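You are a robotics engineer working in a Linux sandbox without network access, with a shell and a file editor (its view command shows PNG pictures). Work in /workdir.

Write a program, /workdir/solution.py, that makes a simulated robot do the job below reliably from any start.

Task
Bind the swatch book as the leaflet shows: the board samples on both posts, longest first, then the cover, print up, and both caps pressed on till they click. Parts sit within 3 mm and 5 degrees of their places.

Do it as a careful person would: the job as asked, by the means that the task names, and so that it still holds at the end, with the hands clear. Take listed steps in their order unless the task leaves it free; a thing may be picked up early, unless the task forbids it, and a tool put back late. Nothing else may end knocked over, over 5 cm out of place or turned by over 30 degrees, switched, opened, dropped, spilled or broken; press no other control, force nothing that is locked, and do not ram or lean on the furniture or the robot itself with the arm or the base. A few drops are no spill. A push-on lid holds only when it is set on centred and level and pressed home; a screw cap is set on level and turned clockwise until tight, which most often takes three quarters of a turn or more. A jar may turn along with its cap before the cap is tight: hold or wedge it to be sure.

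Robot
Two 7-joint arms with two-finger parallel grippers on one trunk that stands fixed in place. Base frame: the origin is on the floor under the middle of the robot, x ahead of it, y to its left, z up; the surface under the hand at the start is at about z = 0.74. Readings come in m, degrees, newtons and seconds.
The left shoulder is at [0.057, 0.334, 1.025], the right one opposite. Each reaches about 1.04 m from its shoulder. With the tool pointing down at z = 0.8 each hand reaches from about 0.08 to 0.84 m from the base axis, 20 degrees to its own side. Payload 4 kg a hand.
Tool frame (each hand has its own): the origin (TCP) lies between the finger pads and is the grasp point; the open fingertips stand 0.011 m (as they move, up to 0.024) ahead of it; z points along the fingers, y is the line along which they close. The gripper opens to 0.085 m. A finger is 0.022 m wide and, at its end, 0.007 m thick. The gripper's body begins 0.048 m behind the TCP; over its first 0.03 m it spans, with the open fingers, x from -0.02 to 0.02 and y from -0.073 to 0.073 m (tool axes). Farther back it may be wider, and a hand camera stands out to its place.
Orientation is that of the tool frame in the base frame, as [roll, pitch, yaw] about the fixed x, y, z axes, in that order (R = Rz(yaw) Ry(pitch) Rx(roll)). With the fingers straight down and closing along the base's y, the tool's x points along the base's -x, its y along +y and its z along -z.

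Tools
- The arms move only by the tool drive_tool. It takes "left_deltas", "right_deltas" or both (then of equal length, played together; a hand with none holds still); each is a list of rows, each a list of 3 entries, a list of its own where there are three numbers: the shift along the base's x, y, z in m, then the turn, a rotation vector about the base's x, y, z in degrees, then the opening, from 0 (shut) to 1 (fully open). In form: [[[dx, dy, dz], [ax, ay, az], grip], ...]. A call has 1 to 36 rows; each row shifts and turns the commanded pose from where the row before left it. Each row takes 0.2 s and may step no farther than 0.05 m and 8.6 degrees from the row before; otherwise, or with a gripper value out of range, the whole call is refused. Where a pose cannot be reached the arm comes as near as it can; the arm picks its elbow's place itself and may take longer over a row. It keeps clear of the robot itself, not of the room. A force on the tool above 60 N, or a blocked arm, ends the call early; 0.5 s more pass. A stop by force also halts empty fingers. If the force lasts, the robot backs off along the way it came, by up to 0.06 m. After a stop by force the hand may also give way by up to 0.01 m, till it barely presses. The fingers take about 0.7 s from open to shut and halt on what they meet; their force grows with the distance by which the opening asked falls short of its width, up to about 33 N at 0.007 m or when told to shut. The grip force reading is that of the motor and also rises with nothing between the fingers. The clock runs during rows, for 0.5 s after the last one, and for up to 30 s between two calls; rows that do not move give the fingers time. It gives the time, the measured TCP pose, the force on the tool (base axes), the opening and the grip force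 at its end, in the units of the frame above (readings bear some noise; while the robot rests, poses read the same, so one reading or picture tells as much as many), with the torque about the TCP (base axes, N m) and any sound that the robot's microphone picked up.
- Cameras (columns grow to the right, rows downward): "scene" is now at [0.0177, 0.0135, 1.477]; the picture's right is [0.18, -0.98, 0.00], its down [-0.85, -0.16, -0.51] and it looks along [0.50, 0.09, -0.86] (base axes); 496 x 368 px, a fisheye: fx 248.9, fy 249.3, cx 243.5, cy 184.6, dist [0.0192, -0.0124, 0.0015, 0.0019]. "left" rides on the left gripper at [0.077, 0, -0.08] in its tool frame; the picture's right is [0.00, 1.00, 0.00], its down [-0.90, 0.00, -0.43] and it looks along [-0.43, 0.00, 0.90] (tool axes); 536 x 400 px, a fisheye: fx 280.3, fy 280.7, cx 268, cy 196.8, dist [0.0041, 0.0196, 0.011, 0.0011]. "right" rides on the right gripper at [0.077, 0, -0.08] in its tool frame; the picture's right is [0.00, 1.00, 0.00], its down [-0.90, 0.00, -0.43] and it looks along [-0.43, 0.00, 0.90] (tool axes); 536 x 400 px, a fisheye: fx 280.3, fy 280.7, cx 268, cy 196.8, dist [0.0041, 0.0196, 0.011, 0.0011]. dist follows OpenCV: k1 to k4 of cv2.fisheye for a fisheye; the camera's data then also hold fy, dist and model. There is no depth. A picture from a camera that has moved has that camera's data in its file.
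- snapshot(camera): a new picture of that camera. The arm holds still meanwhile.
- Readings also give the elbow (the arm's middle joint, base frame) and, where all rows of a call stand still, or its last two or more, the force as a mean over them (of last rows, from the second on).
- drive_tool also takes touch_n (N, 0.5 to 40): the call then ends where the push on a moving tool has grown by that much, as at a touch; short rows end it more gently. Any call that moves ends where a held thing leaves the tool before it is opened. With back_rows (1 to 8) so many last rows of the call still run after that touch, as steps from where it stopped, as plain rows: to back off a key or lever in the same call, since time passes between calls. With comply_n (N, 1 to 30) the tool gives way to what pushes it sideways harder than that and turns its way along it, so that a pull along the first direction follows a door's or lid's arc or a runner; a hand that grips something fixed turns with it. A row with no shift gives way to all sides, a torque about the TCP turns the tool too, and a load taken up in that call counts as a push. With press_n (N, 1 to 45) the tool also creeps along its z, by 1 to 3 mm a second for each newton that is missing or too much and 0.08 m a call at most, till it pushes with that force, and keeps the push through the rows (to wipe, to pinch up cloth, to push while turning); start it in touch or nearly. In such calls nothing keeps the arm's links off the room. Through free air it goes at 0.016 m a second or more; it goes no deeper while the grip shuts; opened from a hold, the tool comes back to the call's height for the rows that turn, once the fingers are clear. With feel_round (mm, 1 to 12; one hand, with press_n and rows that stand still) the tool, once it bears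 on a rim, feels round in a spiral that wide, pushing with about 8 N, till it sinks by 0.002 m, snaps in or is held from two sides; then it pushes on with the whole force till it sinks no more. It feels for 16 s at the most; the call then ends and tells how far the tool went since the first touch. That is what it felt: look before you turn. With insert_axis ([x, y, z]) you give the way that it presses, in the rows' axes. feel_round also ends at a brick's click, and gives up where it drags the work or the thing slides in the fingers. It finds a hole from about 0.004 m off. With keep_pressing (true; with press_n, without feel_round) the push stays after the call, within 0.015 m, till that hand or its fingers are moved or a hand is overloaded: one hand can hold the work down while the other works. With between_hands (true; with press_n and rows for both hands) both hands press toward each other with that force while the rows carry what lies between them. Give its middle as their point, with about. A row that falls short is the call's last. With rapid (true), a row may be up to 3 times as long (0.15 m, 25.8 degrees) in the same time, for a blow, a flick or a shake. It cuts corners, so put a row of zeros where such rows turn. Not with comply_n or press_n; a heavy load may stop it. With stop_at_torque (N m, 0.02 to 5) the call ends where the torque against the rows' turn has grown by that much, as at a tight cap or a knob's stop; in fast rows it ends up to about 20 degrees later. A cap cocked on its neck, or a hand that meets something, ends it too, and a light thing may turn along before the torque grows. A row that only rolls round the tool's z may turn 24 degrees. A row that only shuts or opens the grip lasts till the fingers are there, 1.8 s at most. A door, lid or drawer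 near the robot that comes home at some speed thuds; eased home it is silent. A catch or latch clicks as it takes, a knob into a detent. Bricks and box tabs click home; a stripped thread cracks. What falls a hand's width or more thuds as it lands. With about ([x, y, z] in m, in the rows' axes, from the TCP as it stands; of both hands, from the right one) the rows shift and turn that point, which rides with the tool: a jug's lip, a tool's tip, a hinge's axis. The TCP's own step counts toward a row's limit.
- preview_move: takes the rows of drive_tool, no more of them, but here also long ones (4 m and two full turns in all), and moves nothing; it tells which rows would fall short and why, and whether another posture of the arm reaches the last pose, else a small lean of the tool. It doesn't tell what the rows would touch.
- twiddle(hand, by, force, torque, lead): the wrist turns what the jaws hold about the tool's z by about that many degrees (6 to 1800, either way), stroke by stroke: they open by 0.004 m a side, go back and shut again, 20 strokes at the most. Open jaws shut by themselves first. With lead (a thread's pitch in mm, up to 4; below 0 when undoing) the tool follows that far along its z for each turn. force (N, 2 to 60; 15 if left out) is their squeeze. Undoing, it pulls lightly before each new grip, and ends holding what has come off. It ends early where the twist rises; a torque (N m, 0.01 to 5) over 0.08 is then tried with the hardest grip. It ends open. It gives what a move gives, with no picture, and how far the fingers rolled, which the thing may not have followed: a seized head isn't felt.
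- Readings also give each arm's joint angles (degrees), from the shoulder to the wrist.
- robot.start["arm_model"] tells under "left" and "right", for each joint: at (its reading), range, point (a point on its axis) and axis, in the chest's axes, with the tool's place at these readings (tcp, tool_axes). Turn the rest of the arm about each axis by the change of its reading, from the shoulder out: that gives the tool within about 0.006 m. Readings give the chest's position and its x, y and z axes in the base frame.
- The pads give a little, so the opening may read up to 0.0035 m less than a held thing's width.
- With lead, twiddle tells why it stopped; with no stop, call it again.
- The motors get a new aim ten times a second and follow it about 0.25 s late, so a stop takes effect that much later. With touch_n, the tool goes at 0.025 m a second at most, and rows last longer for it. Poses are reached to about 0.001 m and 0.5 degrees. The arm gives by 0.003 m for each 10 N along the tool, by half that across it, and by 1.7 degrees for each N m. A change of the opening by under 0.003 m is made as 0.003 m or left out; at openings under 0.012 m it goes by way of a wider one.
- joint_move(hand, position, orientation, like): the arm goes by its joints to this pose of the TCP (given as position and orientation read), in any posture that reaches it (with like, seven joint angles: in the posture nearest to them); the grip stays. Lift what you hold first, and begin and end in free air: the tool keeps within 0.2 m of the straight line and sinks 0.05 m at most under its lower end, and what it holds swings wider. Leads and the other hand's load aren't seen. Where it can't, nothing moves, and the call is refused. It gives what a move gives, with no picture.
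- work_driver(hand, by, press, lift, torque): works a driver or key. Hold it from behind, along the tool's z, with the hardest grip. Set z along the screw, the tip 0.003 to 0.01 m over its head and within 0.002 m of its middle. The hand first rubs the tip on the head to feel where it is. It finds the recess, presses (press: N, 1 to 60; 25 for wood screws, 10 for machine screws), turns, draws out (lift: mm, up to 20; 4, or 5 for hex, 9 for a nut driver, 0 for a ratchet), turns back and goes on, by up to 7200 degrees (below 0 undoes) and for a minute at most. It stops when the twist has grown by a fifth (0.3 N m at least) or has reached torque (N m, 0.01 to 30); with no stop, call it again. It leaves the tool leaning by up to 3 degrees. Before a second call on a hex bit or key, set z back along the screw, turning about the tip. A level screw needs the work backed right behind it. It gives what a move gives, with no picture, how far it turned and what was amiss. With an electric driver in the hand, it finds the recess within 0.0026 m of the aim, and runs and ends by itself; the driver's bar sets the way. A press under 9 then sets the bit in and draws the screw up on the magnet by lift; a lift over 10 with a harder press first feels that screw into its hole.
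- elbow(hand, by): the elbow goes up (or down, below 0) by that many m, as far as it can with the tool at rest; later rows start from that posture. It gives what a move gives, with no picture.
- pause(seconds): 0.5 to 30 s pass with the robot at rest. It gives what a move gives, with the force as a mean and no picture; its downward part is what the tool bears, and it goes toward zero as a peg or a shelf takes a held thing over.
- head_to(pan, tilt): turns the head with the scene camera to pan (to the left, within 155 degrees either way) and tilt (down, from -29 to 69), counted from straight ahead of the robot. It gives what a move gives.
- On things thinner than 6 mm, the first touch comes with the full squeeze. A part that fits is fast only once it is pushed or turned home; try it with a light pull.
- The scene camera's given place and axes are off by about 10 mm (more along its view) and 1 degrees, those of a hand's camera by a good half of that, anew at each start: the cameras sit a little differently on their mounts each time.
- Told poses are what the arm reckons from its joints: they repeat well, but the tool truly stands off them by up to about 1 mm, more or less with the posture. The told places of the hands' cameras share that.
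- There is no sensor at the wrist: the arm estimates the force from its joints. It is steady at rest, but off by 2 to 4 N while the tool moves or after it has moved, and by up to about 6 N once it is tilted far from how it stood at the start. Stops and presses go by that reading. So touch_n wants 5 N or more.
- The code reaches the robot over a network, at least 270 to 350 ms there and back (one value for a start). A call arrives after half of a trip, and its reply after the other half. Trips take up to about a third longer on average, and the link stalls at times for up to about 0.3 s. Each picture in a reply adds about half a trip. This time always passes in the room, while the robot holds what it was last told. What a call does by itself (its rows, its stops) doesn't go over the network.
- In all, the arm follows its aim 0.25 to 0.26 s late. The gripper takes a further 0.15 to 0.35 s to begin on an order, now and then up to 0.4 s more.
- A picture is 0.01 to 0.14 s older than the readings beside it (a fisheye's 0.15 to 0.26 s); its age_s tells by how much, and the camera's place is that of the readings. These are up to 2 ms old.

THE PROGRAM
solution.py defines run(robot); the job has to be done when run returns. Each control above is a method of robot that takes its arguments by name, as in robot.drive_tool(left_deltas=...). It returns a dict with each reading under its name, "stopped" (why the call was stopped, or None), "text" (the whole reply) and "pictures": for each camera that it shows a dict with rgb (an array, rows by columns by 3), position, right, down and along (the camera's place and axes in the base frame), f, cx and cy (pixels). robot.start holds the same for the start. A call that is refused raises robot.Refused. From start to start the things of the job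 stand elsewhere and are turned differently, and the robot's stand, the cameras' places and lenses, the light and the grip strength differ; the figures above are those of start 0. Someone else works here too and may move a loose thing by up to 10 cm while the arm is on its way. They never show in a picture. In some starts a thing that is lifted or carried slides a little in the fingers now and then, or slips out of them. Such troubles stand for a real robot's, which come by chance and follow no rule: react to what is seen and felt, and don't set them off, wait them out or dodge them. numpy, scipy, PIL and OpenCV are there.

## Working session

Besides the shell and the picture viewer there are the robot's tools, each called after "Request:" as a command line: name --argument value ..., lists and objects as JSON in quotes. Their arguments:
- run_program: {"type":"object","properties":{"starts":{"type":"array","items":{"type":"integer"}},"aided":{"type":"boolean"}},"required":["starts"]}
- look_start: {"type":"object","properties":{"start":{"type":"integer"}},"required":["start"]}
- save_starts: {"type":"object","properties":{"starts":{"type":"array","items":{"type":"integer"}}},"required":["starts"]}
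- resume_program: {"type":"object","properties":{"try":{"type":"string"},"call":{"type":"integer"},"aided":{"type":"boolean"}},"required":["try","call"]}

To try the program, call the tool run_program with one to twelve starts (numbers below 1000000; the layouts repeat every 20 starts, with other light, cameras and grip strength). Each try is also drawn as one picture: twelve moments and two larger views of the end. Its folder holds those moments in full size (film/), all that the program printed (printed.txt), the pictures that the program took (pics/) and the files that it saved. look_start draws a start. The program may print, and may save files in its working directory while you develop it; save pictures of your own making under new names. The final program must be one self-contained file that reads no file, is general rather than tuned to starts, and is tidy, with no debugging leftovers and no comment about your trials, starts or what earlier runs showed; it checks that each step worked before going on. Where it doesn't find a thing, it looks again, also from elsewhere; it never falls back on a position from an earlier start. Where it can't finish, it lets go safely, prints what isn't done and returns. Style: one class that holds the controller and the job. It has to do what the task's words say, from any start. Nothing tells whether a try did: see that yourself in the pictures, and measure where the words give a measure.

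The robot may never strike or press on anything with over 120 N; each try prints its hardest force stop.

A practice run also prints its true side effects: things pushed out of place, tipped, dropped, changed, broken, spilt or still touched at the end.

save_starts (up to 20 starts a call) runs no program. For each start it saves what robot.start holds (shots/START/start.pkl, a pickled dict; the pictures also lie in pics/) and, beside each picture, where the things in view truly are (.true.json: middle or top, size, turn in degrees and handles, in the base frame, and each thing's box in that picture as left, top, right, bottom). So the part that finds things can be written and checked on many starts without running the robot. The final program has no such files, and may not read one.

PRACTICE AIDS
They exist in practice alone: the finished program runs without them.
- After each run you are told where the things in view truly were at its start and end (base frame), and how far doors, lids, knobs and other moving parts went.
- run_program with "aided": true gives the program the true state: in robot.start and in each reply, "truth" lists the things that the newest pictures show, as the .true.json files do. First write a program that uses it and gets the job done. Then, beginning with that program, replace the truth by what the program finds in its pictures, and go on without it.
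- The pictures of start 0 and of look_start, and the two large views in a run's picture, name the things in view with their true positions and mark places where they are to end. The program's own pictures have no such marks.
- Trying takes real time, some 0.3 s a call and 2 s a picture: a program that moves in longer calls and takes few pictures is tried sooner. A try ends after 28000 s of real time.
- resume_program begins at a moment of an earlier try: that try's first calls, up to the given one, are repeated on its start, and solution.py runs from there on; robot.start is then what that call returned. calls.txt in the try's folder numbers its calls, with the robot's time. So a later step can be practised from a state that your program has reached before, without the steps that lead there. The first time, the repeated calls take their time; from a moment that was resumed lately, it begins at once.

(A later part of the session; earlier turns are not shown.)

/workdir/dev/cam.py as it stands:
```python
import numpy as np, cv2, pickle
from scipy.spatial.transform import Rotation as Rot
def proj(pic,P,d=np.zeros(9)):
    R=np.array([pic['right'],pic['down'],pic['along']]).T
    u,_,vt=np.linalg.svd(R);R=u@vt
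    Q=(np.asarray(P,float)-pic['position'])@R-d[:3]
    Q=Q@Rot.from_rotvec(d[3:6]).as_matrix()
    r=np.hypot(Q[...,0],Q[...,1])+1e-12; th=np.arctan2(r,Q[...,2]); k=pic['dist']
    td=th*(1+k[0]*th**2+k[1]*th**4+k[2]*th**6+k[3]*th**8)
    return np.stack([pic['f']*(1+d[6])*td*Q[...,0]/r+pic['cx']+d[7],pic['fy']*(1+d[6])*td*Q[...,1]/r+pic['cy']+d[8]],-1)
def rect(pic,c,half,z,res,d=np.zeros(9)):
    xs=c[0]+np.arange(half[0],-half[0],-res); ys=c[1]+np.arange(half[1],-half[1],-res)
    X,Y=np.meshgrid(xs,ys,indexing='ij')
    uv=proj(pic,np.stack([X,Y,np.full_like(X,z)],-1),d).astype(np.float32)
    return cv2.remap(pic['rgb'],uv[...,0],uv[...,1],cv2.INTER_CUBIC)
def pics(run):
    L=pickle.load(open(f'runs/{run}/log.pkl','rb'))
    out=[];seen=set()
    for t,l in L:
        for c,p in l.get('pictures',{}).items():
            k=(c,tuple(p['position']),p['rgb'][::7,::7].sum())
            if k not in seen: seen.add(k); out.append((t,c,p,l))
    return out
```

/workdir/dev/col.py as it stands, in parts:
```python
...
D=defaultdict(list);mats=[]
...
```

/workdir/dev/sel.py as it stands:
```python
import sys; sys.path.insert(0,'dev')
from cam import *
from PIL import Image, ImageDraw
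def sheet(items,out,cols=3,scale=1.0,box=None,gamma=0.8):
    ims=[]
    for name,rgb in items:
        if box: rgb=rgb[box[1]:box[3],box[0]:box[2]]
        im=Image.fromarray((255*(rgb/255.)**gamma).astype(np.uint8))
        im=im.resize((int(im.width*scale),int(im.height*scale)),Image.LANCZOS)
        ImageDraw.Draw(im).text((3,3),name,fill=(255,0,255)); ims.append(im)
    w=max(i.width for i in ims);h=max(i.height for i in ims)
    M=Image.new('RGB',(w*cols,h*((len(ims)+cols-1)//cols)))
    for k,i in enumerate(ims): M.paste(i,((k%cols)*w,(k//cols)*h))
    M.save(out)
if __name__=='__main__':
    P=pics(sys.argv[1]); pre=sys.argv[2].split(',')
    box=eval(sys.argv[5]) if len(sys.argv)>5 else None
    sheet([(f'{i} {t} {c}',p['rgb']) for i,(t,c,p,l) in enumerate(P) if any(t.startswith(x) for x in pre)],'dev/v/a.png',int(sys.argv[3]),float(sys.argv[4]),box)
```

```bash
cd /workdir; cat > dev/t.py <<'E'
import sys; sys.path.insert(0,'dev')
from cam import *
from sel import sheet
np.set_printoptions(precision=3,suppress=True,linewidth=150)
def mount(p,l,h):
    R=Rot.from_euler('xyz',l[h+'_orientation'],degrees=True).as_matrix(); C=np.array([p['right'],p['down'],p['along']]).T
    return np.r_[R.T@(p['position']-l[h+'_position'])*1e3,Rot.from_matrix(R.T@C).as_euler('xyz',degrees=True)]
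S=[pickle.load(open(f'shots/{i}/start.pkl','rb')) for i in range(20)]
for h in('left','right'):
    o=np.array([mount(s['pictures'][h],s,h) for s in S]); print(h,o.mean(0),o.std(0))
for r in('006_start6','006_start10','006_start11'):
    o=np.array([mount(p,l,c) for t,c,p,l in pics(r) if t=='fing']); print(o.mean(0),o.std(0))
for i,s in enumerate(S): print(i,np.round(s['left_joint angles']).astype(int),np.round(s['right_joint angles']).astype(int))
it=[]
for r in('006_start6','006_start10','006_start11'):
    P=pics(r)
    cap=sorted([t for t in P[0][3]['truth'] if 'cap' in t['name']],key=lambda c:-c['tilt'])[0]
    for t,c,p,l in P:
        if t=='cap':
            u,v=proj(p,np.array(cap['centre'])).astype(int); it.append((r,p['rgb'][max(v-45,0):v+45,u-45:u+45]))
sheet(it,'dev/v/a.png',5,4,gamma=0.6)
E
python3 dev/t.py
```

```text
left [ 76.833   0.045 -79.38  -25.498  -0.002  90.018] [0.525 0.551 0.16  0.064 0.05  0.061]
right [ 76.884  -0.045 -78.785 -25.496   0.007  90.008] [0.265 0.3   0.228 0.06  0.046 0.064]
[ 76.862   0.486 -78.589 -25.448  -0.021  90.043] [0.217 0.043 0.043 0.008 0.007 0.003]
[ 76.563  -0.036 -79.017 -25.526   0.053  90.047] [0.043 0.043 0.086 0.002 0.043 0.002]
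[ 76.6    -0.402 -78.859 -25.404   0.047  89.991] [0.217 0.262 0.108 0.006 0.048 0.001]
0 [-37  29 -70  89  28  81 145] [  2  33 -36  75  19  78 142]
1 [-36  25 -66  83  23  87 151] [-14  28 -49  78  21  83 146]
2 [137 -45  81  89  45  97 128] [  4  22 -36  81  13  82 139]
3 [-16  30 -47  89  22  72 146] [  4  34 -38  70  21  82 140]
4 [  29   26   52   87  -21   77 -156] [ 20  26 -22  82  10  74 138]
5 [  1  31 -32  78  16  76 146] [-31  22 -72  90  21  84 138]
6 [   5   34   44   79  -23   77 -140] [ 46  20   0  75   0  85 134]
7 [-11  34 -51  81  27  78 139] [-10  18 -46  88  13  80 144]
8 [-30  22 -57  81  19  87 154] [ -9  18 -44  87  13  80 144]
9 [ -6  18 -24  82   7  82 163] [ -4  18 -41  81  12  86 143]
10 [-29  34 -70  84  32  85 139] [  4  34 -35  74  19  78 142]
11 [127 -39  94  93  39  85 145] [ 14  25 -28  81  12  77 137]
12 [-48  40 -96  86  40  97 135] [  9  35 -31  72  18  77 141]
13 [ -4  29 -35  82  16  74 148] [-35  37 -78  87  36  85 136]
14 [ 13  36 -27  68  16  79 141] [  45   22   68   96  -21   76 -154]
15 [-10  29 -41  84  19  74 147] [-21  32 -57  86  27  76 141]
16 [  33   21   61   96  -19   74 -149] [ 44  21  -2  90   1  69 135]
17 [-14  28 -46  81  20  80 147] [-36  38 -80  89  38  84 135]
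18 [-11  13 -39  89   8  81 151] [  4  33 -32  77  17  75 143]
19 [  5  34 -34  73  19  78 142] [-36  36 -79  87  36  86 137]
```

View /workdir/dev/v/a.png

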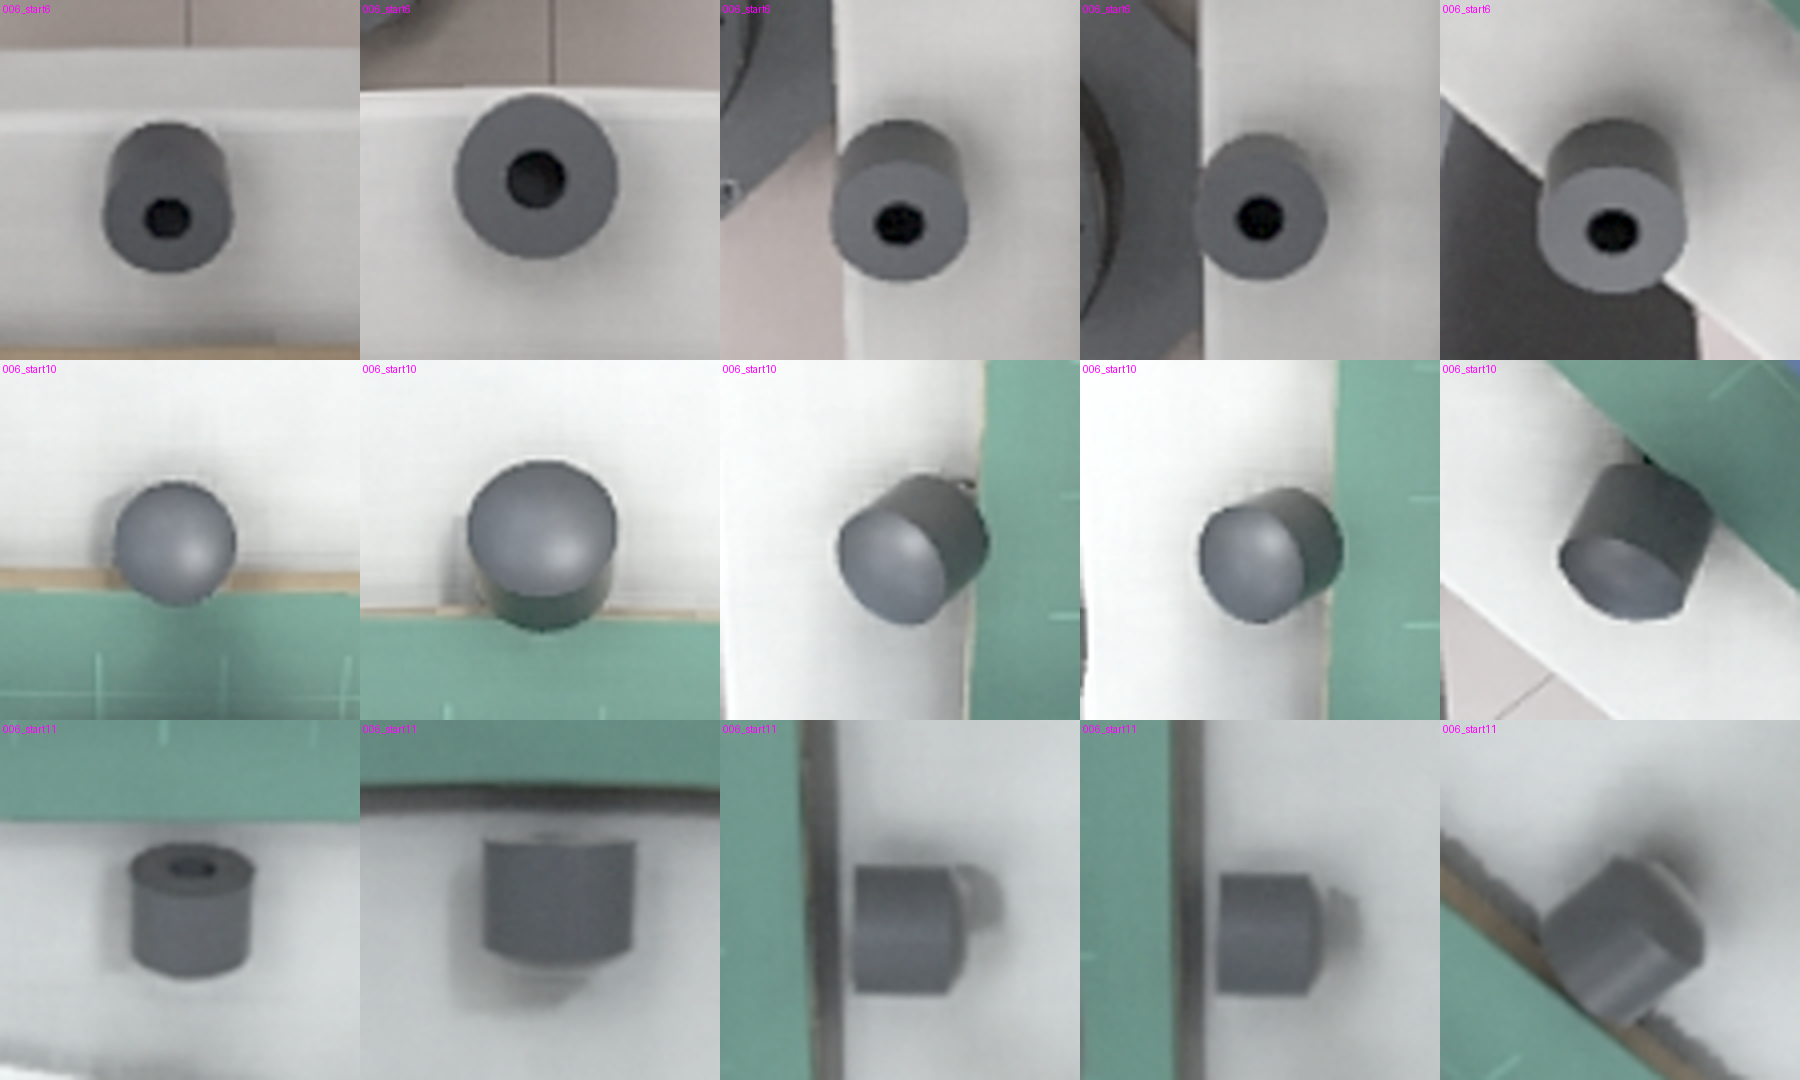

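```bash
cd /workdir; cat > dev/col2.py <<'E'
exec(open('dev/col.py').read().split("np.set_printoptions")[0])
for k,v in D.items():
    v=np.array(v); print(k,np.round(np.median(v[:,0]/v[:,1]*[57,90,76],0)))
E
python3 dev/col2.py
cat > dev/p1_vision.py <<'E'
"""Bind the swatch book: six board samples and the cover onto two posts, then two caps.

Lengths are in metres and poses are 4 x 4 matrices in the base frame. The frame of a board or of
the back lies on its underside, midway between the holes or posts, with x toward the far end. The
frame of a cap lies at its middle, with z from the open end to the dome.
"""
from collections import namedtuple
from types import SimpleNamespace

import cv2
import numpy as np
from numpy.linalg import inv, norm
from scipy.spatial.transform import Rotation


# ---------------------------------------------------------------- poses

def frame(position=(0, 0, 0), rotation=np.eye(3)):
    pose = np.eye(4)
    pose[:3, :3], pose[:3, 3] = rotation, position
    return pose


def shift(x=0.0, y=0.0, z=0.0):
    return frame((x, y, z))


def turn(x=0.0, y=0.0, z=0.0):
    """The turn by a rotation vector in degrees."""
    return nudge(np.radians([0, 0, 0, x, y, z]))


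def nudge(step):
    """The pose for a shift and a rotation vector in radians."""
    return frame(step[:3], cv2.Rodrigues(np.array(step[3:6], float))[0])


def apply(pose, points):
    return np.asarray(points) @ pose[:3, :3].T + pose[:3, 3]


def unit(vectors):
    return vectors / (norm(vectors, axis=-1, keepdims=True) + 1e-12)


def heading(pose):
    return np.degrees(np.arctan2(pose[1, 0], pose[0, 0]))


def lean(pose):
    """Degrees between a pose's z and straight up."""
    return np.degrees(np.arccos(np.clip(pose[2, 2], -1, 1)))


def level(pose, height=None):
    """The same place and heading, lying flat."""
    return shift(*pose[:2, 3], pose[2, 3] if height is None else height) @ turn(z=heading(pose))


def at_height(pose, height):
    return shift(z=height - pose[2, 3]) @ pose


def apart(a, b):
    """Distance and angle in degrees between two poses."""
    return norm(a[:3, 3] - b[:3, 3]), np.degrees(Rotation.from_matrix(a[:3, :3].T @ b[:3, :3]).magnitude())


# ---------------------------------------------------------------- the kit and the gripper

# lead: from the frame's origin to the square end. colour: in a picture balanced on the mat.
Part = namedtuple("Part", "name length width thickness lead colour")
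SAMPLES = [
    Part("honeycomb sample", 0.232, 0.052, 0.010, 0.042, (138, 111, 78)),
    Part("double wall sample", 0.208, 0.052, 0.007, 0.042, (163, 147, 115)),
    Part("foam sample", 0.184, 0.052, 0.005, 0.042, (203, 203, 200)),
    Part("red flute sample", 0.160, 0.052, 0.004, 0.042, (140, 50, 45)),
    Part("grey chip sample", 0.136, 0.052, 0.004, 0.042, (120, 120, 116)),
    Part("gold foil sample", 0.112, 0.052, 0.004, 0.042, (165, 131, 47)),
]
COVER = Part("cover", 0.084, 0.052, 0.005, 0.042, (38, 58, 96))
BOARDS = sorted(SAMPLES, key=lambda part: -part.length) + [COVER]
BACK = Part("back", 0.240, 0.058, 0.008, 0.046, (43, 45, 49))
MAT = Part("mat", 0.760, 0.320, 0.008, 0.380, (57, 90, 76))
CAP = Part("cap", 0.018, 0.018, 0.015, 0.009, (50, 52, 55))
FINGERS = Part("fingers", 0.022, 0.007, 0.037, 0.011, (35, 36, 36))
POSTS = (-0.028, 0.028)
POST_TOP, HOLE_RADIUS, CORNER = 0.057, 0.0037, 0.008
BORE_RADIUS, DOME = 0.0032, 0.002
BATTEN_HEIGHT = 0.008
TABLE_HEIGHT = 0.74

FULL_GAP = 0.085
MOUNT = shift(0.0768, 0, -0.0789) @ turn(z=90) @ turn(x=-25.5)
FINGERS_DOWN = turn(y=180)


def finger_reach(gap):
    """How far the fingertips stand ahead of the TCP at this opening."""
    return float(np.interp(gap, [0, 0.018, 0.0336, 0.043, 0.052, 0.060, 0.0685, 0.077, 0.085],
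                           [0.0242, 0.0243, 0.0231, 0.0221, 0.0207, 0.0190, 0.0168, 0.0140, 0.0106]))


def solid(part, pose, height=None):
    """A part's bounding box: its pose, lowest corner and highest corner."""
    low = np.array([-part.lead, -part.width / 2, 0])
    return pose, low, low + [part.length, part.width, height or part.thickness]


def gripper_boxes(tool, gap):
    """Boxes round the fingertips, finger backs, links and body."""
    tip, half = finger_reach(gap), gap / 2
    boxes = [(tool, np.array([-0.02, -0.073, -0.078]), np.array([0.02, 0.073, -0.048]))]
    for width, inner, outer, near, far in ((0.011, half, half + 0.008, tip - 0.014, tip),
                                           (0.011, half, half + 0.016, tip - 0.032, tip - 0.014),
                                           (0.019, half - 0.002, min(half + 0.042, 0.073), -0.048, tip - 0.032)):
        boxes.append((tool, np.array([-width, inner, near]), np.array([width, outer, far])))
        boxes.append((tool, np.array([-width, -outer, near]), np.array([width, -inner, far])))
    return boxes


# ---------------------------------------------------------------- pictures

def tone(rgb):
    """Log brightness, red over green, and blue over green."""
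    log = np.log(np.maximum(rgb, 0) + 10.0)
    return np.stack([log.mean(-1), log[..., 0] - log[..., 1], log[..., 2] - log[..., 1]], -1)


def likeness(rgb, colour, shading=0.22):
    """From 0 to 1: how well the pixels match a colour, allowing for so much shading."""
    wanted = tone(np.array(colour, float))
    spread = 0.07 + 0.12 * norm(wanted[1:])
    return np.exp(-0.5 * (((tone(rgb) - wanted) / [shading, spread, spread]) ** 2).sum(-1))


def make_view(picture, error, gap=None):
    """A picture, balanced on the mat's green. error is that camera's shared mount and lens error."""
    rgb = cv2.GaussianBlur(picture["rgb"].astype(np.float32), (0, 0), 0.5)
    green = (rgb[..., 1] > 1.25 * rgb[..., 0]) & (rgb[..., 1] > 1.05 * rgb[..., 2]) & (rgb[..., 1] > 40)
    if green.sum() > 1500:
        rgb *= MAT.colour / np.median(rgb[green], axis=0)
    axes = Rotation.from_matrix(np.array([picture["right"], picture["down"], picture["along"]]).T)
    camera = frame(picture["position"], axes.as_matrix())
    tool = camera @ inv(MOUNT)
    return SimpleNamespace(rgb=rgb, camera=camera, tool=tool, gap=gap, error=error,
                           focal=np.array([picture["f"], picture.get("fy", picture["f"])]),
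                           centre=np.array([picture["cx"], picture["cy"]]),
                           dist=np.array(picture.get("dist", np.zeros(4))),
                           blockers=[] if gap is None else gripper_boxes(tool, gap))


def eye(view):
    return (view.camera @ nudge(view.error))[:3, 3]


def project(view, points, error=None):
    error = view.error if error is None else error
    camera = view.camera @ nudge(error)
    local = (points - camera[:3, 3]) @ camera[:3, :3]
    radius = np.hypot(local[..., 0], local[..., 1]) + 1e-12
    angle = np.arctan2(radius, local[..., 2])
    bent = angle * np.polyval([*view.dist[::-1], 1], angle ** 2)
    return local[..., :2] * (bent / radius)[..., None] * view.focal * (1 + error[6]) + view.centre + error[7:9]


def pixels(view, spots):
    """The colours at picture places of any shape."""
    flat = spots.reshape(len(spots), -1, 2).astype(np.float32)
    rgb = cv2.remap(view.rgb, flat[..., 0], flat[..., 1], cv2.INTER_CUBIC, borderMode=cv2.BORDER_REPLICATE)
    return rgb.reshape(*spots.shape[:-1], 3)


def in_sight(view, points, blockers=(), margin=0.0015):
    """Which points lie in the picture with neither the gripper nor one of the boxes before them."""
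    spots = project(view, points)
    clear = ((spots > 4) & (spots < np.array(view.rgb.shape[1::-1]) - 5)).all(-1)
    for pose, low, high in [*view.blockers, *blockers]:
        start = apply(inv(pose), eye(view))
        way = apply(inv(pose), points) - start + 1e-12
        a, b = (low - margin - start) / way, (high + margin - start) / way
        enters, leaves = np.minimum(a, b).max(-1), np.maximum(a, b).min(-1)
        clear &= (enters > leaves) | (enters > 1) | (leaves < 0)
    return clear


def overhead(view, middle, half, step, blockers=()):
    """The level square round a point as seen from above: its points, colours and what is in sight."""
    steps = np.arange(-round(half / step), round(half / step) + 1) * step
    points = np.asarray(middle) + np.stack([*np.meshgrid(steps, steps), np.zeros((len(steps),) * 2)], -1)
    return points, pixels(view, project(view, points)), in_sight(view, points, blockers)


# ---------------------------------------------------------------- outlines

def stroke(start, end, spacing):
    """Points and tangents along a straight edge."""
    start, end = np.array(start, float), np.array(end, float)
    count = max(2, int(norm(end - start) / spacing))
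    return start + np.outer((np.arange(count) + 0.5) / count, end - start), np.tile(unit(end - start), (count, 1))


def circle(radius, height, count):
    angles = np.arange(count) * 2 * np.pi / count
    return np.c_[radius * np.cos(angles), radius * np.sin(angles), np.full(count, height)]


def rim(radius, height, x=0.0):
    """Points and tangents round a hole, clockwise from above."""
    points = circle(radius, height, 20)
    return points + [x, 0, 0], unit(np.cross(points, [0, 0, 1]))


def outline(part, pose, view):
    """A part's edges in its own frame, each running with the part on its left as the camera sees it.

    Gives points, tangents, the height of the side wall that blurs each edge, and which are holes.
    """
    camera = apply(inv(pose), eye(view))
    if part is CAP:
        radius, half = CAP.width / 2, CAP.thickness / 2
        cloud = np.vstack([circle(radius, -half, 32), circle(radius, half - DOME, 32),
                           circle(0.7 * radius, half - DOME / 2, 24), circle(0.3 * radius, half - DOME / 10, 8)])
        ring = cloud[cv2.convexHull(project(view, apply(pose, cloud)).astype(np.float32), clockwise=True,
                                    returnPoints=False)[:, 0]]
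        closed = np.vstack([ring, ring[:1]])
        run = np.r_[0, np.cumsum(norm(np.diff(project(view, apply(pose, closed)), axis=0), axis=1))]
        marks = (np.arange(48) + 0.5) / 48 * run[-1]
        points = np.stack([np.interp(marks, run, closed[:, axis]) for axis in range(3)], -1)
        tangents = unit(np.diff(closed, axis=0))[np.searchsorted(run, marks) - 1]
        return points, tangents, np.zeros(48), np.zeros(48, bool)
    if part is FINGERS:
        x, y, z = FINGERS.lead, view.gap / 2, finger_reach(view.gap)
        edges = [((-x, y, z - 0.022), (-x, y, z - 0.002)), ((0.002 - x, y, z), (x - 0.002, y, z)),
                 ((x, y + 0.0015, z), (x, y + 0.0055, z))]
        edges = [(b, a) for a, b in edges] + [(np.multiply(a, (1, -1, 1)), np.multiply(b, (1, -1, 1))) for a, b in edges]
        points, tangents = map(np.vstack, zip(*(stroke(a, b, 0.001) for a, b in edges)))
        return points, tangents, np.zeros(len(points)), np.zeros(len(points), bool)
    near, far, side, top = -part.lead, part.length - part.lead, part.width / 2, part.thickness
    cut = CORNER if part in BOARDS else 0.002
    spacing = 0.006 if part is MAT else 0.003
    points, tangents = map(np.vstack, zip(
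        stroke((near + 0.002, -side, top), (far - cut, -side, top), spacing),
        stroke((far, cut - side, top), (far, side - cut, top), spacing / 1.5),
        stroke((far - cut, side, top), (near + 0.002, side, top), spacing),
        stroke((near, side - 0.002, top), (near, 0.002 - side, top), spacing / 1.5)))
    wall = top * (((camera - points) * np.cross(tangents, [0, 0, 1])).sum(1) > 0)
    if part is MAT:
        wall *= 0
    if part is BACK:
        points[:, 2] -= wall
        wall *= 0
    points[:, 2] -= wall / 2
    hole = np.zeros(len(points), bool)
    if part in BOARDS:
        for x in POSTS:
            more, ways = rim(HOLE_RADIUS, top, x)
            points, tangents = np.vstack([points, more]), np.vstack([tangents, ways])
            wall, hole = np.r_[wall, np.zeros(len(more))], np.r_[hole, np.ones(len(more), bool)]
    return points, tangents, wall, hole


def find_edges(part, pose, view, reach, blockers=()):
    """Look for a part's edges within reach of where the pose puts them."""
    points, tangents, wall, hole = outline(part, pose, view)
    world = apply(pose, points)
    keep = np.ones(len(world), bool) if part is FINGERS else in_sight(view, world, blockers)
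    if keep.sum() < 6:
        return None
    total = len(points)
    points, tangents, wall, hole, world = (a[keep] for a in (points, tangents, wall, hole, world))
    spots = project(view, world)
    along = unit(project(view, apply(pose, points + 1e-4 * tangents)) - spots)
    outward = along[:, ::-1] * [-1, 1]
    blur = abs(((project(view, world + np.outer(wall / 2, pose[:3, 2])) - spots) * outward).sum(1))
    scale = view.focal[0] / norm(world - eye(view), axis=1)
    width = np.maximum(np.where(hole, min(reach, 0.003), reach) * scale, 1.5) + blur
    count = int(np.ceil(2 * width.max())) + 6
    offsets = np.arange(-count, count + 1) / 2
    profile = pixels(view, spots[:, None, None] + offsets[None, :, None, None] * outward[:, None, None]
                     + np.array([-0.8, 0, 0.8])[None, None, :, None] * along[:, None, None]).mean(2)
    slope = norm(profile[:, 2:] - profile[:, :-2], axis=2)
    inside, outside, offsets = profile[:, :-10], profile[:, 10:], offsets[5:-5]
    before, here, after = slope[:, 3:-5], slope[:, 4:-4], slope[:, 5:-3]
    if part in BOARDS or part is MAT:
        fits = likeness(inside, part.colour, 0.4)
    else:
        a, b = tone(inside), tone(outside)
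        dark = (a[..., 0] < np.log(105)) & (a[..., 1] > -0.25)
        green = b[..., 1] < a[..., 1] - 0.08
        fits = 1.0 * (dark & (green if part is BACK else green | (b[..., 0] > a[..., 0] + 0.25)))
    merit = (fits > 0.08) * (here >= before) * (here >= after) * (here > 3) * np.sqrt(here * fits)
    merit *= np.exp(-0.5 * (offsets / width[:, None]) ** 2) * (abs(offsets) <= width[:, None] + 0.5)
    rows, best = np.arange(len(spots)), merit.argmax(1)
    before, here, after = before[rows, best], here[rows, best], after[rows, best]
    offset = offsets[best] + 0.25 * np.clip((after - before) / (2 * here - before - after + 1e-6), -1, 1)
    return SimpleNamespace(view=view, points=points, spots=spots + offset[:, None] * outward, outward=outward,
                           found=merit[rows, best] > 0, blur=blur, hole=hole, scale=scale, share=len(points) / total)


def misfit(edges, pose, error=None):
    """Pixels from the posed outline to the edges that were found."""
    return ((project(edges.view, apply(pose, edges.points), error) - edges.spots) * edges.outward).sum(1)


def adjust(blocks, start, spread, reach, rounds=3):
    """Robust Gauss-Newton round zero. A block is (edges, its unknowns, misfit as their function)."""
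    values, free = start.copy(), spread > 0
    for _ in range(rounds):
        normal, pull = np.diag(1 / np.where(free, spread, 1) ** 2), -values / np.where(free, spread, 1) ** 2
        for edges, unknowns, function in blocks:
            residual = function(values[unknowns])
            slopes = np.zeros((len(residual), len(unknowns)))
            for column in np.flatnonzero(free[unknowns]):
                slopes[:, column] = (function(values[unknowns] + 1e-6 * (np.arange(len(unknowns)) == column)) - residual) / 1e-6
            tolerance = np.maximum(0.4, reach * edges.scale / 3) + edges.blur
            weights = edges.found / (1 + (residual / tolerance) ** 2) / (tolerance + 0.2) ** 2
            normal[np.ix_(unknowns, unknowns)] += slopes.T @ (slopes * weights[:, None])
            pull[unknowns] -= slopes.T @ (weights * residual)
        values += np.linalg.solve(normal, pull)
    return values


def fit(part, pose, views, reach, rise=0.001, tilt=0.0, blockers=()):
    """Fit a part's pose to its edges in the views.

    reach is how far off the guess may be; rise and tilt (degrees) are how far its height and lean
    may give. Gives the pose, the share of the edges and of the hole rims in sight that agree with
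    it, and the share of the outline that is in sight.
    """
    guess = pose
    upright = frame(guess[:3, 3]) if part is CAP else guess

    def moved(step):
        return upright @ nudge(step) @ inv(upright) @ guess

    spread = np.array([0.02, 0.02, rise, np.radians(tilt), np.radians(tilt), np.radians(tilt) if part is CAP else 0.2])
    step, found = np.zeros(6), []
    for width in [reach / 1.8 ** k for k in range(8) if reach / 1.8 ** k > 0.0008] + [0.0006]:
        found = [e for e in (find_edges(part, moved(step), view, width, blockers) for view in views) if e]
        blocks = [(e, np.arange(6), lambda s, e=e: misfit(e, moved(s))) for e in found]
        step = adjust(blocks, step, spread, width)
    pose = moved(step)
    if not found:
        return SimpleNamespace(pose=pose, edges=0.0, holes=0.0, seen=0.0, scatter=1.0)
    errors = np.concatenate([np.where(e.found, np.maximum(abs(misfit(e, pose)) - 1.2 * e.blur, 0), 9) for e in found])
    good, hole = errors < 0.9, np.concatenate([e.hole for e in found])
    return SimpleNamespace(pose=pose, edges=good[~hole].sum() / max((~hole).sum(), 1),
                           holes=good[hole].sum() / max(hole.sum(), 16), seen=max(e.share for e in found),
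                           scatter=np.minimum(errors, 1.5).mean())


# ---------------------------------------------------------------- searching

def candidates(part, view, middle, half, blockers=(), count=3):
    """Likely level poses for a part in the square round middle, which is at the height of its top."""
    step = 0.003
    points, rgb, clear = overhead(view, middle, half, step, blockers)
    match = np.clip(4 * likeness(rgb, part.colour) - 1, -1, 1) * clear
    if (match > 0).sum() * step ** 2 < 0.25 * part.length * part.width:
        return []
    layers = np.dstack([match, tone(rgb)[..., 0], clear]).astype(np.float32)
    size, long, wide = len(match), round(part.length / step), round(part.width / step)
    padded = int(size * 1.42) | 1
    options = []
    for angle in range(0, 180, 4):
        warp = cv2.getRotationMatrix2D(((size - 1) / 2,) * 2, angle, 1)
        warp[:, 2] += (padded - size) / 2
        match, light, known = cv2.split(cv2.warpAffine(layers, warp, (padded, padded)))
        score = cv2.blur(match, (long | 1, (wide - 2) | 1))
        for axis, span, run in ((0, wide, (long | 1, 1)), (1, long, (1, wide | 1))):
            ahead, behind = np.roll(np.dstack([light, match, known]), -1, axis), np.roll(np.dstack([light, match, known]), 1, axis)
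            jump = np.maximum(abs(ahead - behind)[..., 0] / 0.15, abs(ahead - behind)[..., 1] / 1.5)
            border = cv2.blur((np.minimum(jump, 1) - 0.4) * ahead[..., 2] * behind[..., 2], run)
            score += 0.25 * (np.roll(border, round(span / 2), axis) + np.roll(border, -round(span / 2), axis))
        for _ in range(2):
            _, peak, _, spot = cv2.minMaxLoc(score)
            offset = cv2.invertAffineTransform(warp) @ [*spot, 1] * step
            options.append((peak, points[0, 0] + [*offset, -part.thickness], angle))
            cv2.circle(score, spot, wide, -1, -1)
    chosen = []
    for peak, place, angle in sorted(options, key=lambda option: -option[0]):
        if peak > 0.3 and len(chosen) < count and all(norm(place - other) > 0.03 for other, _ in chosen):
            chosen.append((place, angle))
    return [frame(place) @ turn(z=angle + flip) @ shift(part.lead - part.length / 2)
            for place, angle in chosen for flip in (0, 180)]


def post_contrast(pose, view):
    """How strongly the posts stand out from their surroundings where this pose of the back has them."""
    axes = apply(pose, [[x, 0, z] for x in POSTS for z in np.linspace(0.025, POST_TOP - 0.002, 12)])
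    clear = in_sight(view, axes)
    if not clear.any():
        return 0.0
    sideways = 0.007 * unit(np.cross(axes - eye(view), pose[:3, 2]))
    left, middle, right = (tone(pixels(view, project(view, axes + k * sideways))) for k in (-1, 0, 1))
    return float(np.minimum(norm(middle - left, axis=1), norm(middle - right, axis=1))[clear].sum() / len(axes))


def search(part, view, middle, half, blockers=()):
    """The best fit of a board or of the bare back in the square round middle, or None."""
    best, best_merit = None, 0
    for guess in candidates(part, view, middle, half, blockers):
        found = fit(part, guess, [view], 0.008, rise=0.006, blockers=blockers)
        proof = 4 * post_contrast(found.pose, view) if part is BACK else found.holes
        merit = (found.edges + proof) * np.sqrt(found.seen)
        if found.edges > 0.65 and proof > 0.35 and found.seen > 0.55 and merit > best_merit:
            best, best_merit = found, merit
    return best
E
cat > dev/tv1.py <<'E'
import sys,json,pickle,time; sys.path.insert(0,'dev')
from p1_vision import *
def truepose(t,part):
    a=t['yaw']; return shift(*t['centre'][:2],t['foot_top_z'][0])@turn(z=a)@shift(part.lead-part.length/2)
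def tpart(t):
    for p in BOARDS+[BACK]:
        if t['name'].split()[0]==p.name.split()[0] or t['name']=='swatch book '+p.name: return p
if __name__=='__main__':
  for i in map(int,sys.argv[1:]):
    s=pickle.load(open(f'shots/{i}/start.pkl','rb'))
    T={}
    for c in('left','right','scene'):
        for t in json.load(open(f'shots/{i}/pics/000_{c}.true.json'))['things']:
            if tpart(t): T[tpart(t)]=truepose(t,tpart(t))
            if 'work' in t['name']: mid=t['centre']
    for c in('left','right','scene'):
        v=make_view(s['pictures'][c],np.zeros(9),s.get(c+'_finger_gap')); t0=time.time(); o=[]
        for p in BOARDS+[BACK]:
            f=search(p,v,[mid[0],mid[1],(0.748 if p is BACK else 0.756)+p.thickness],0.45)
            if f: d,a=apart(f.pose,T[p]); o.append(f"{p.name[:4]} {d*1e3:.0f}/{a:.0f} e{f.edges:.2f} h{post_contrast(f.pose,v) if p is BACK else f.holes:.2f}"+('!!!' if d>.03 or a>5 else ''))
        print(i,c[0],f'{time.time()-t0:.0f}s',' | '.join(o))
E
python3 dev/tv1.py 0 1 2 4
```

```text
honeycomb board sample [136. 110.  79.]
double wall board sample [156. 139. 111.]
grey chip board sample [112. 112. 109.]
swatch book cover [42. 59. 99.]
swatch book back [41. 43. 47.]
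table [165. 163. 158.]
foam board sample [191. 190. 189.]
red flute board sample [137.  49.  45.]
gold foil board sample [165. 130.  48.]
0 l 4s hone 7/0 e1.00 h1.00 | doub 7/0 e1.00 h1.00 | red  2/0 e0.99 h1.00 | grey 7/0 e1.00 h1.00 | cove 5/180 e1.00 h0.85!!! | back 2/0 e1.00 h0.37
0 r 4s doub 3/0 e1.00 h1.00 | foam 7/0 e1.00 h1.00 | red  7/0 e1.00 h1.00 | grey 6/0 e1.00 h1.00 | gold 7/0 e1.00 h1.00 | cove 6/180 e1.00 h0.90!!! | back 7/0 e1.00 h0.34
0 s 3s hone 22/0 e0.89 h1.00 | doub 24/0 e1.00 h0.95 | foam 24/0 e1.00 h1.00 | red  27/1 e0.98 h0.88 | grey 22/0 e1.00 h0.90 | gold 26/0 e1.00 h0.97 | cove 22/180 e1.00 h0.90!!! | back 30/0 e1.00 h0.17!!!
1 l 4s hone 18/0 e1.00 h1.00 | doub 16/0 e1.00 h0.95 | foam 622/92 e0.68 h0.40!!! | red  16/0 e1.00 h1.00 | grey 16/0 e1.00 h1.00 | cove 20/0 e1.00 h1.00 | back 21/0 e1.00 h0.33
1 r 5s doub 115/180 e0.99 h0.62!!! | foam 463/162 e0.72 h0.50!!! | red  10/0 e1.00 h1.00 | grey 556/95 e0.79 h0.70!!! | gold 10/0 e1.00 h1.00 | back 10/0 e0.95 h0.39
1 s 3s hone 7/0 e0.95 h1.00 | doub 6/0 e1.00 h0.95 | foam 8/0 e1.00 h1.00 | red  4/0 e0.99 h0.97 | grey 6/0 e1.00 h0.97 | gold 5/0 e1.00 h1.00 | cove 8/179 e1.00 h0.95!!! | back 3/0 e1.00 h0.21
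2 l 4s hone 7/0 e1.00 h0.72 | doub 6/1 e1.00 h0.78 | foam 281/177 e0.75 h0.47!!! | red  6/1 e0.99 h1.00 | grey 6/1 e1.00 h0.90 | cove 4/1 e0.99 h0.80 | back 7/1 e1.00 h0.31
2 r 5s hone 13/0 e1.00 h0.97 | doub 15/0 e1.00 h1.00 | foam 7/0 e1.00 h0.78 | red  6/0 e1.00 h1.00 | grey 12/0 e1.00 h1.00 | gold 6/0 e1.00 h0.93 | cove 11/1 e1.00 h0.82 | back 12/0 e0.97 h0.27
2 s 4s hone 5/0 e1.00 h0.90 | doub 10/0 e1.00 h0.97 | foam 10/0 e1.00 h1.00 | red  10/1 e0.99 h0.88 | grey 8/0 e1.00 h0.97 | gold 11/1 e1.00 h1.00 | cove 8/179 e1.00 h0.80!!!
4 l 4s hone 13/0 e1.00 h1.00 | doub 12/0 e1.00 h1.00 | grey 13/0 e1.00 h1.00 | cove 14/180 e1.00 h1.00!!! | back 15/0 e1.00 h0.48
4 r 4s hone 12/0 e1.00 h0.60 | doub 3/0 e1.00 h0.97 | foam 10/0 e1.00 h0.70 | red  8/0 e1.00 h0.97 | grey 5/0 e1.00 h1.00 | gold 8/0 e1.00 h0.95 | cove 6/0 e1.00 h0.93 | back 6/0 e0.97 h0.28
4 s 3s hone 22/1 e0.94 h1.00 | doub 21/1 e1.00 h0.97 | foam 22/1 e1.00 h1.00 | red  24/1 e0.99 h0.97 | grey 18/1 e1.00 h0.95 | gold 22/1 e1.00 h0.97 | cove 16/180 e1.00 h0.82!!! | back 23/1 e0.99 h0.11
```

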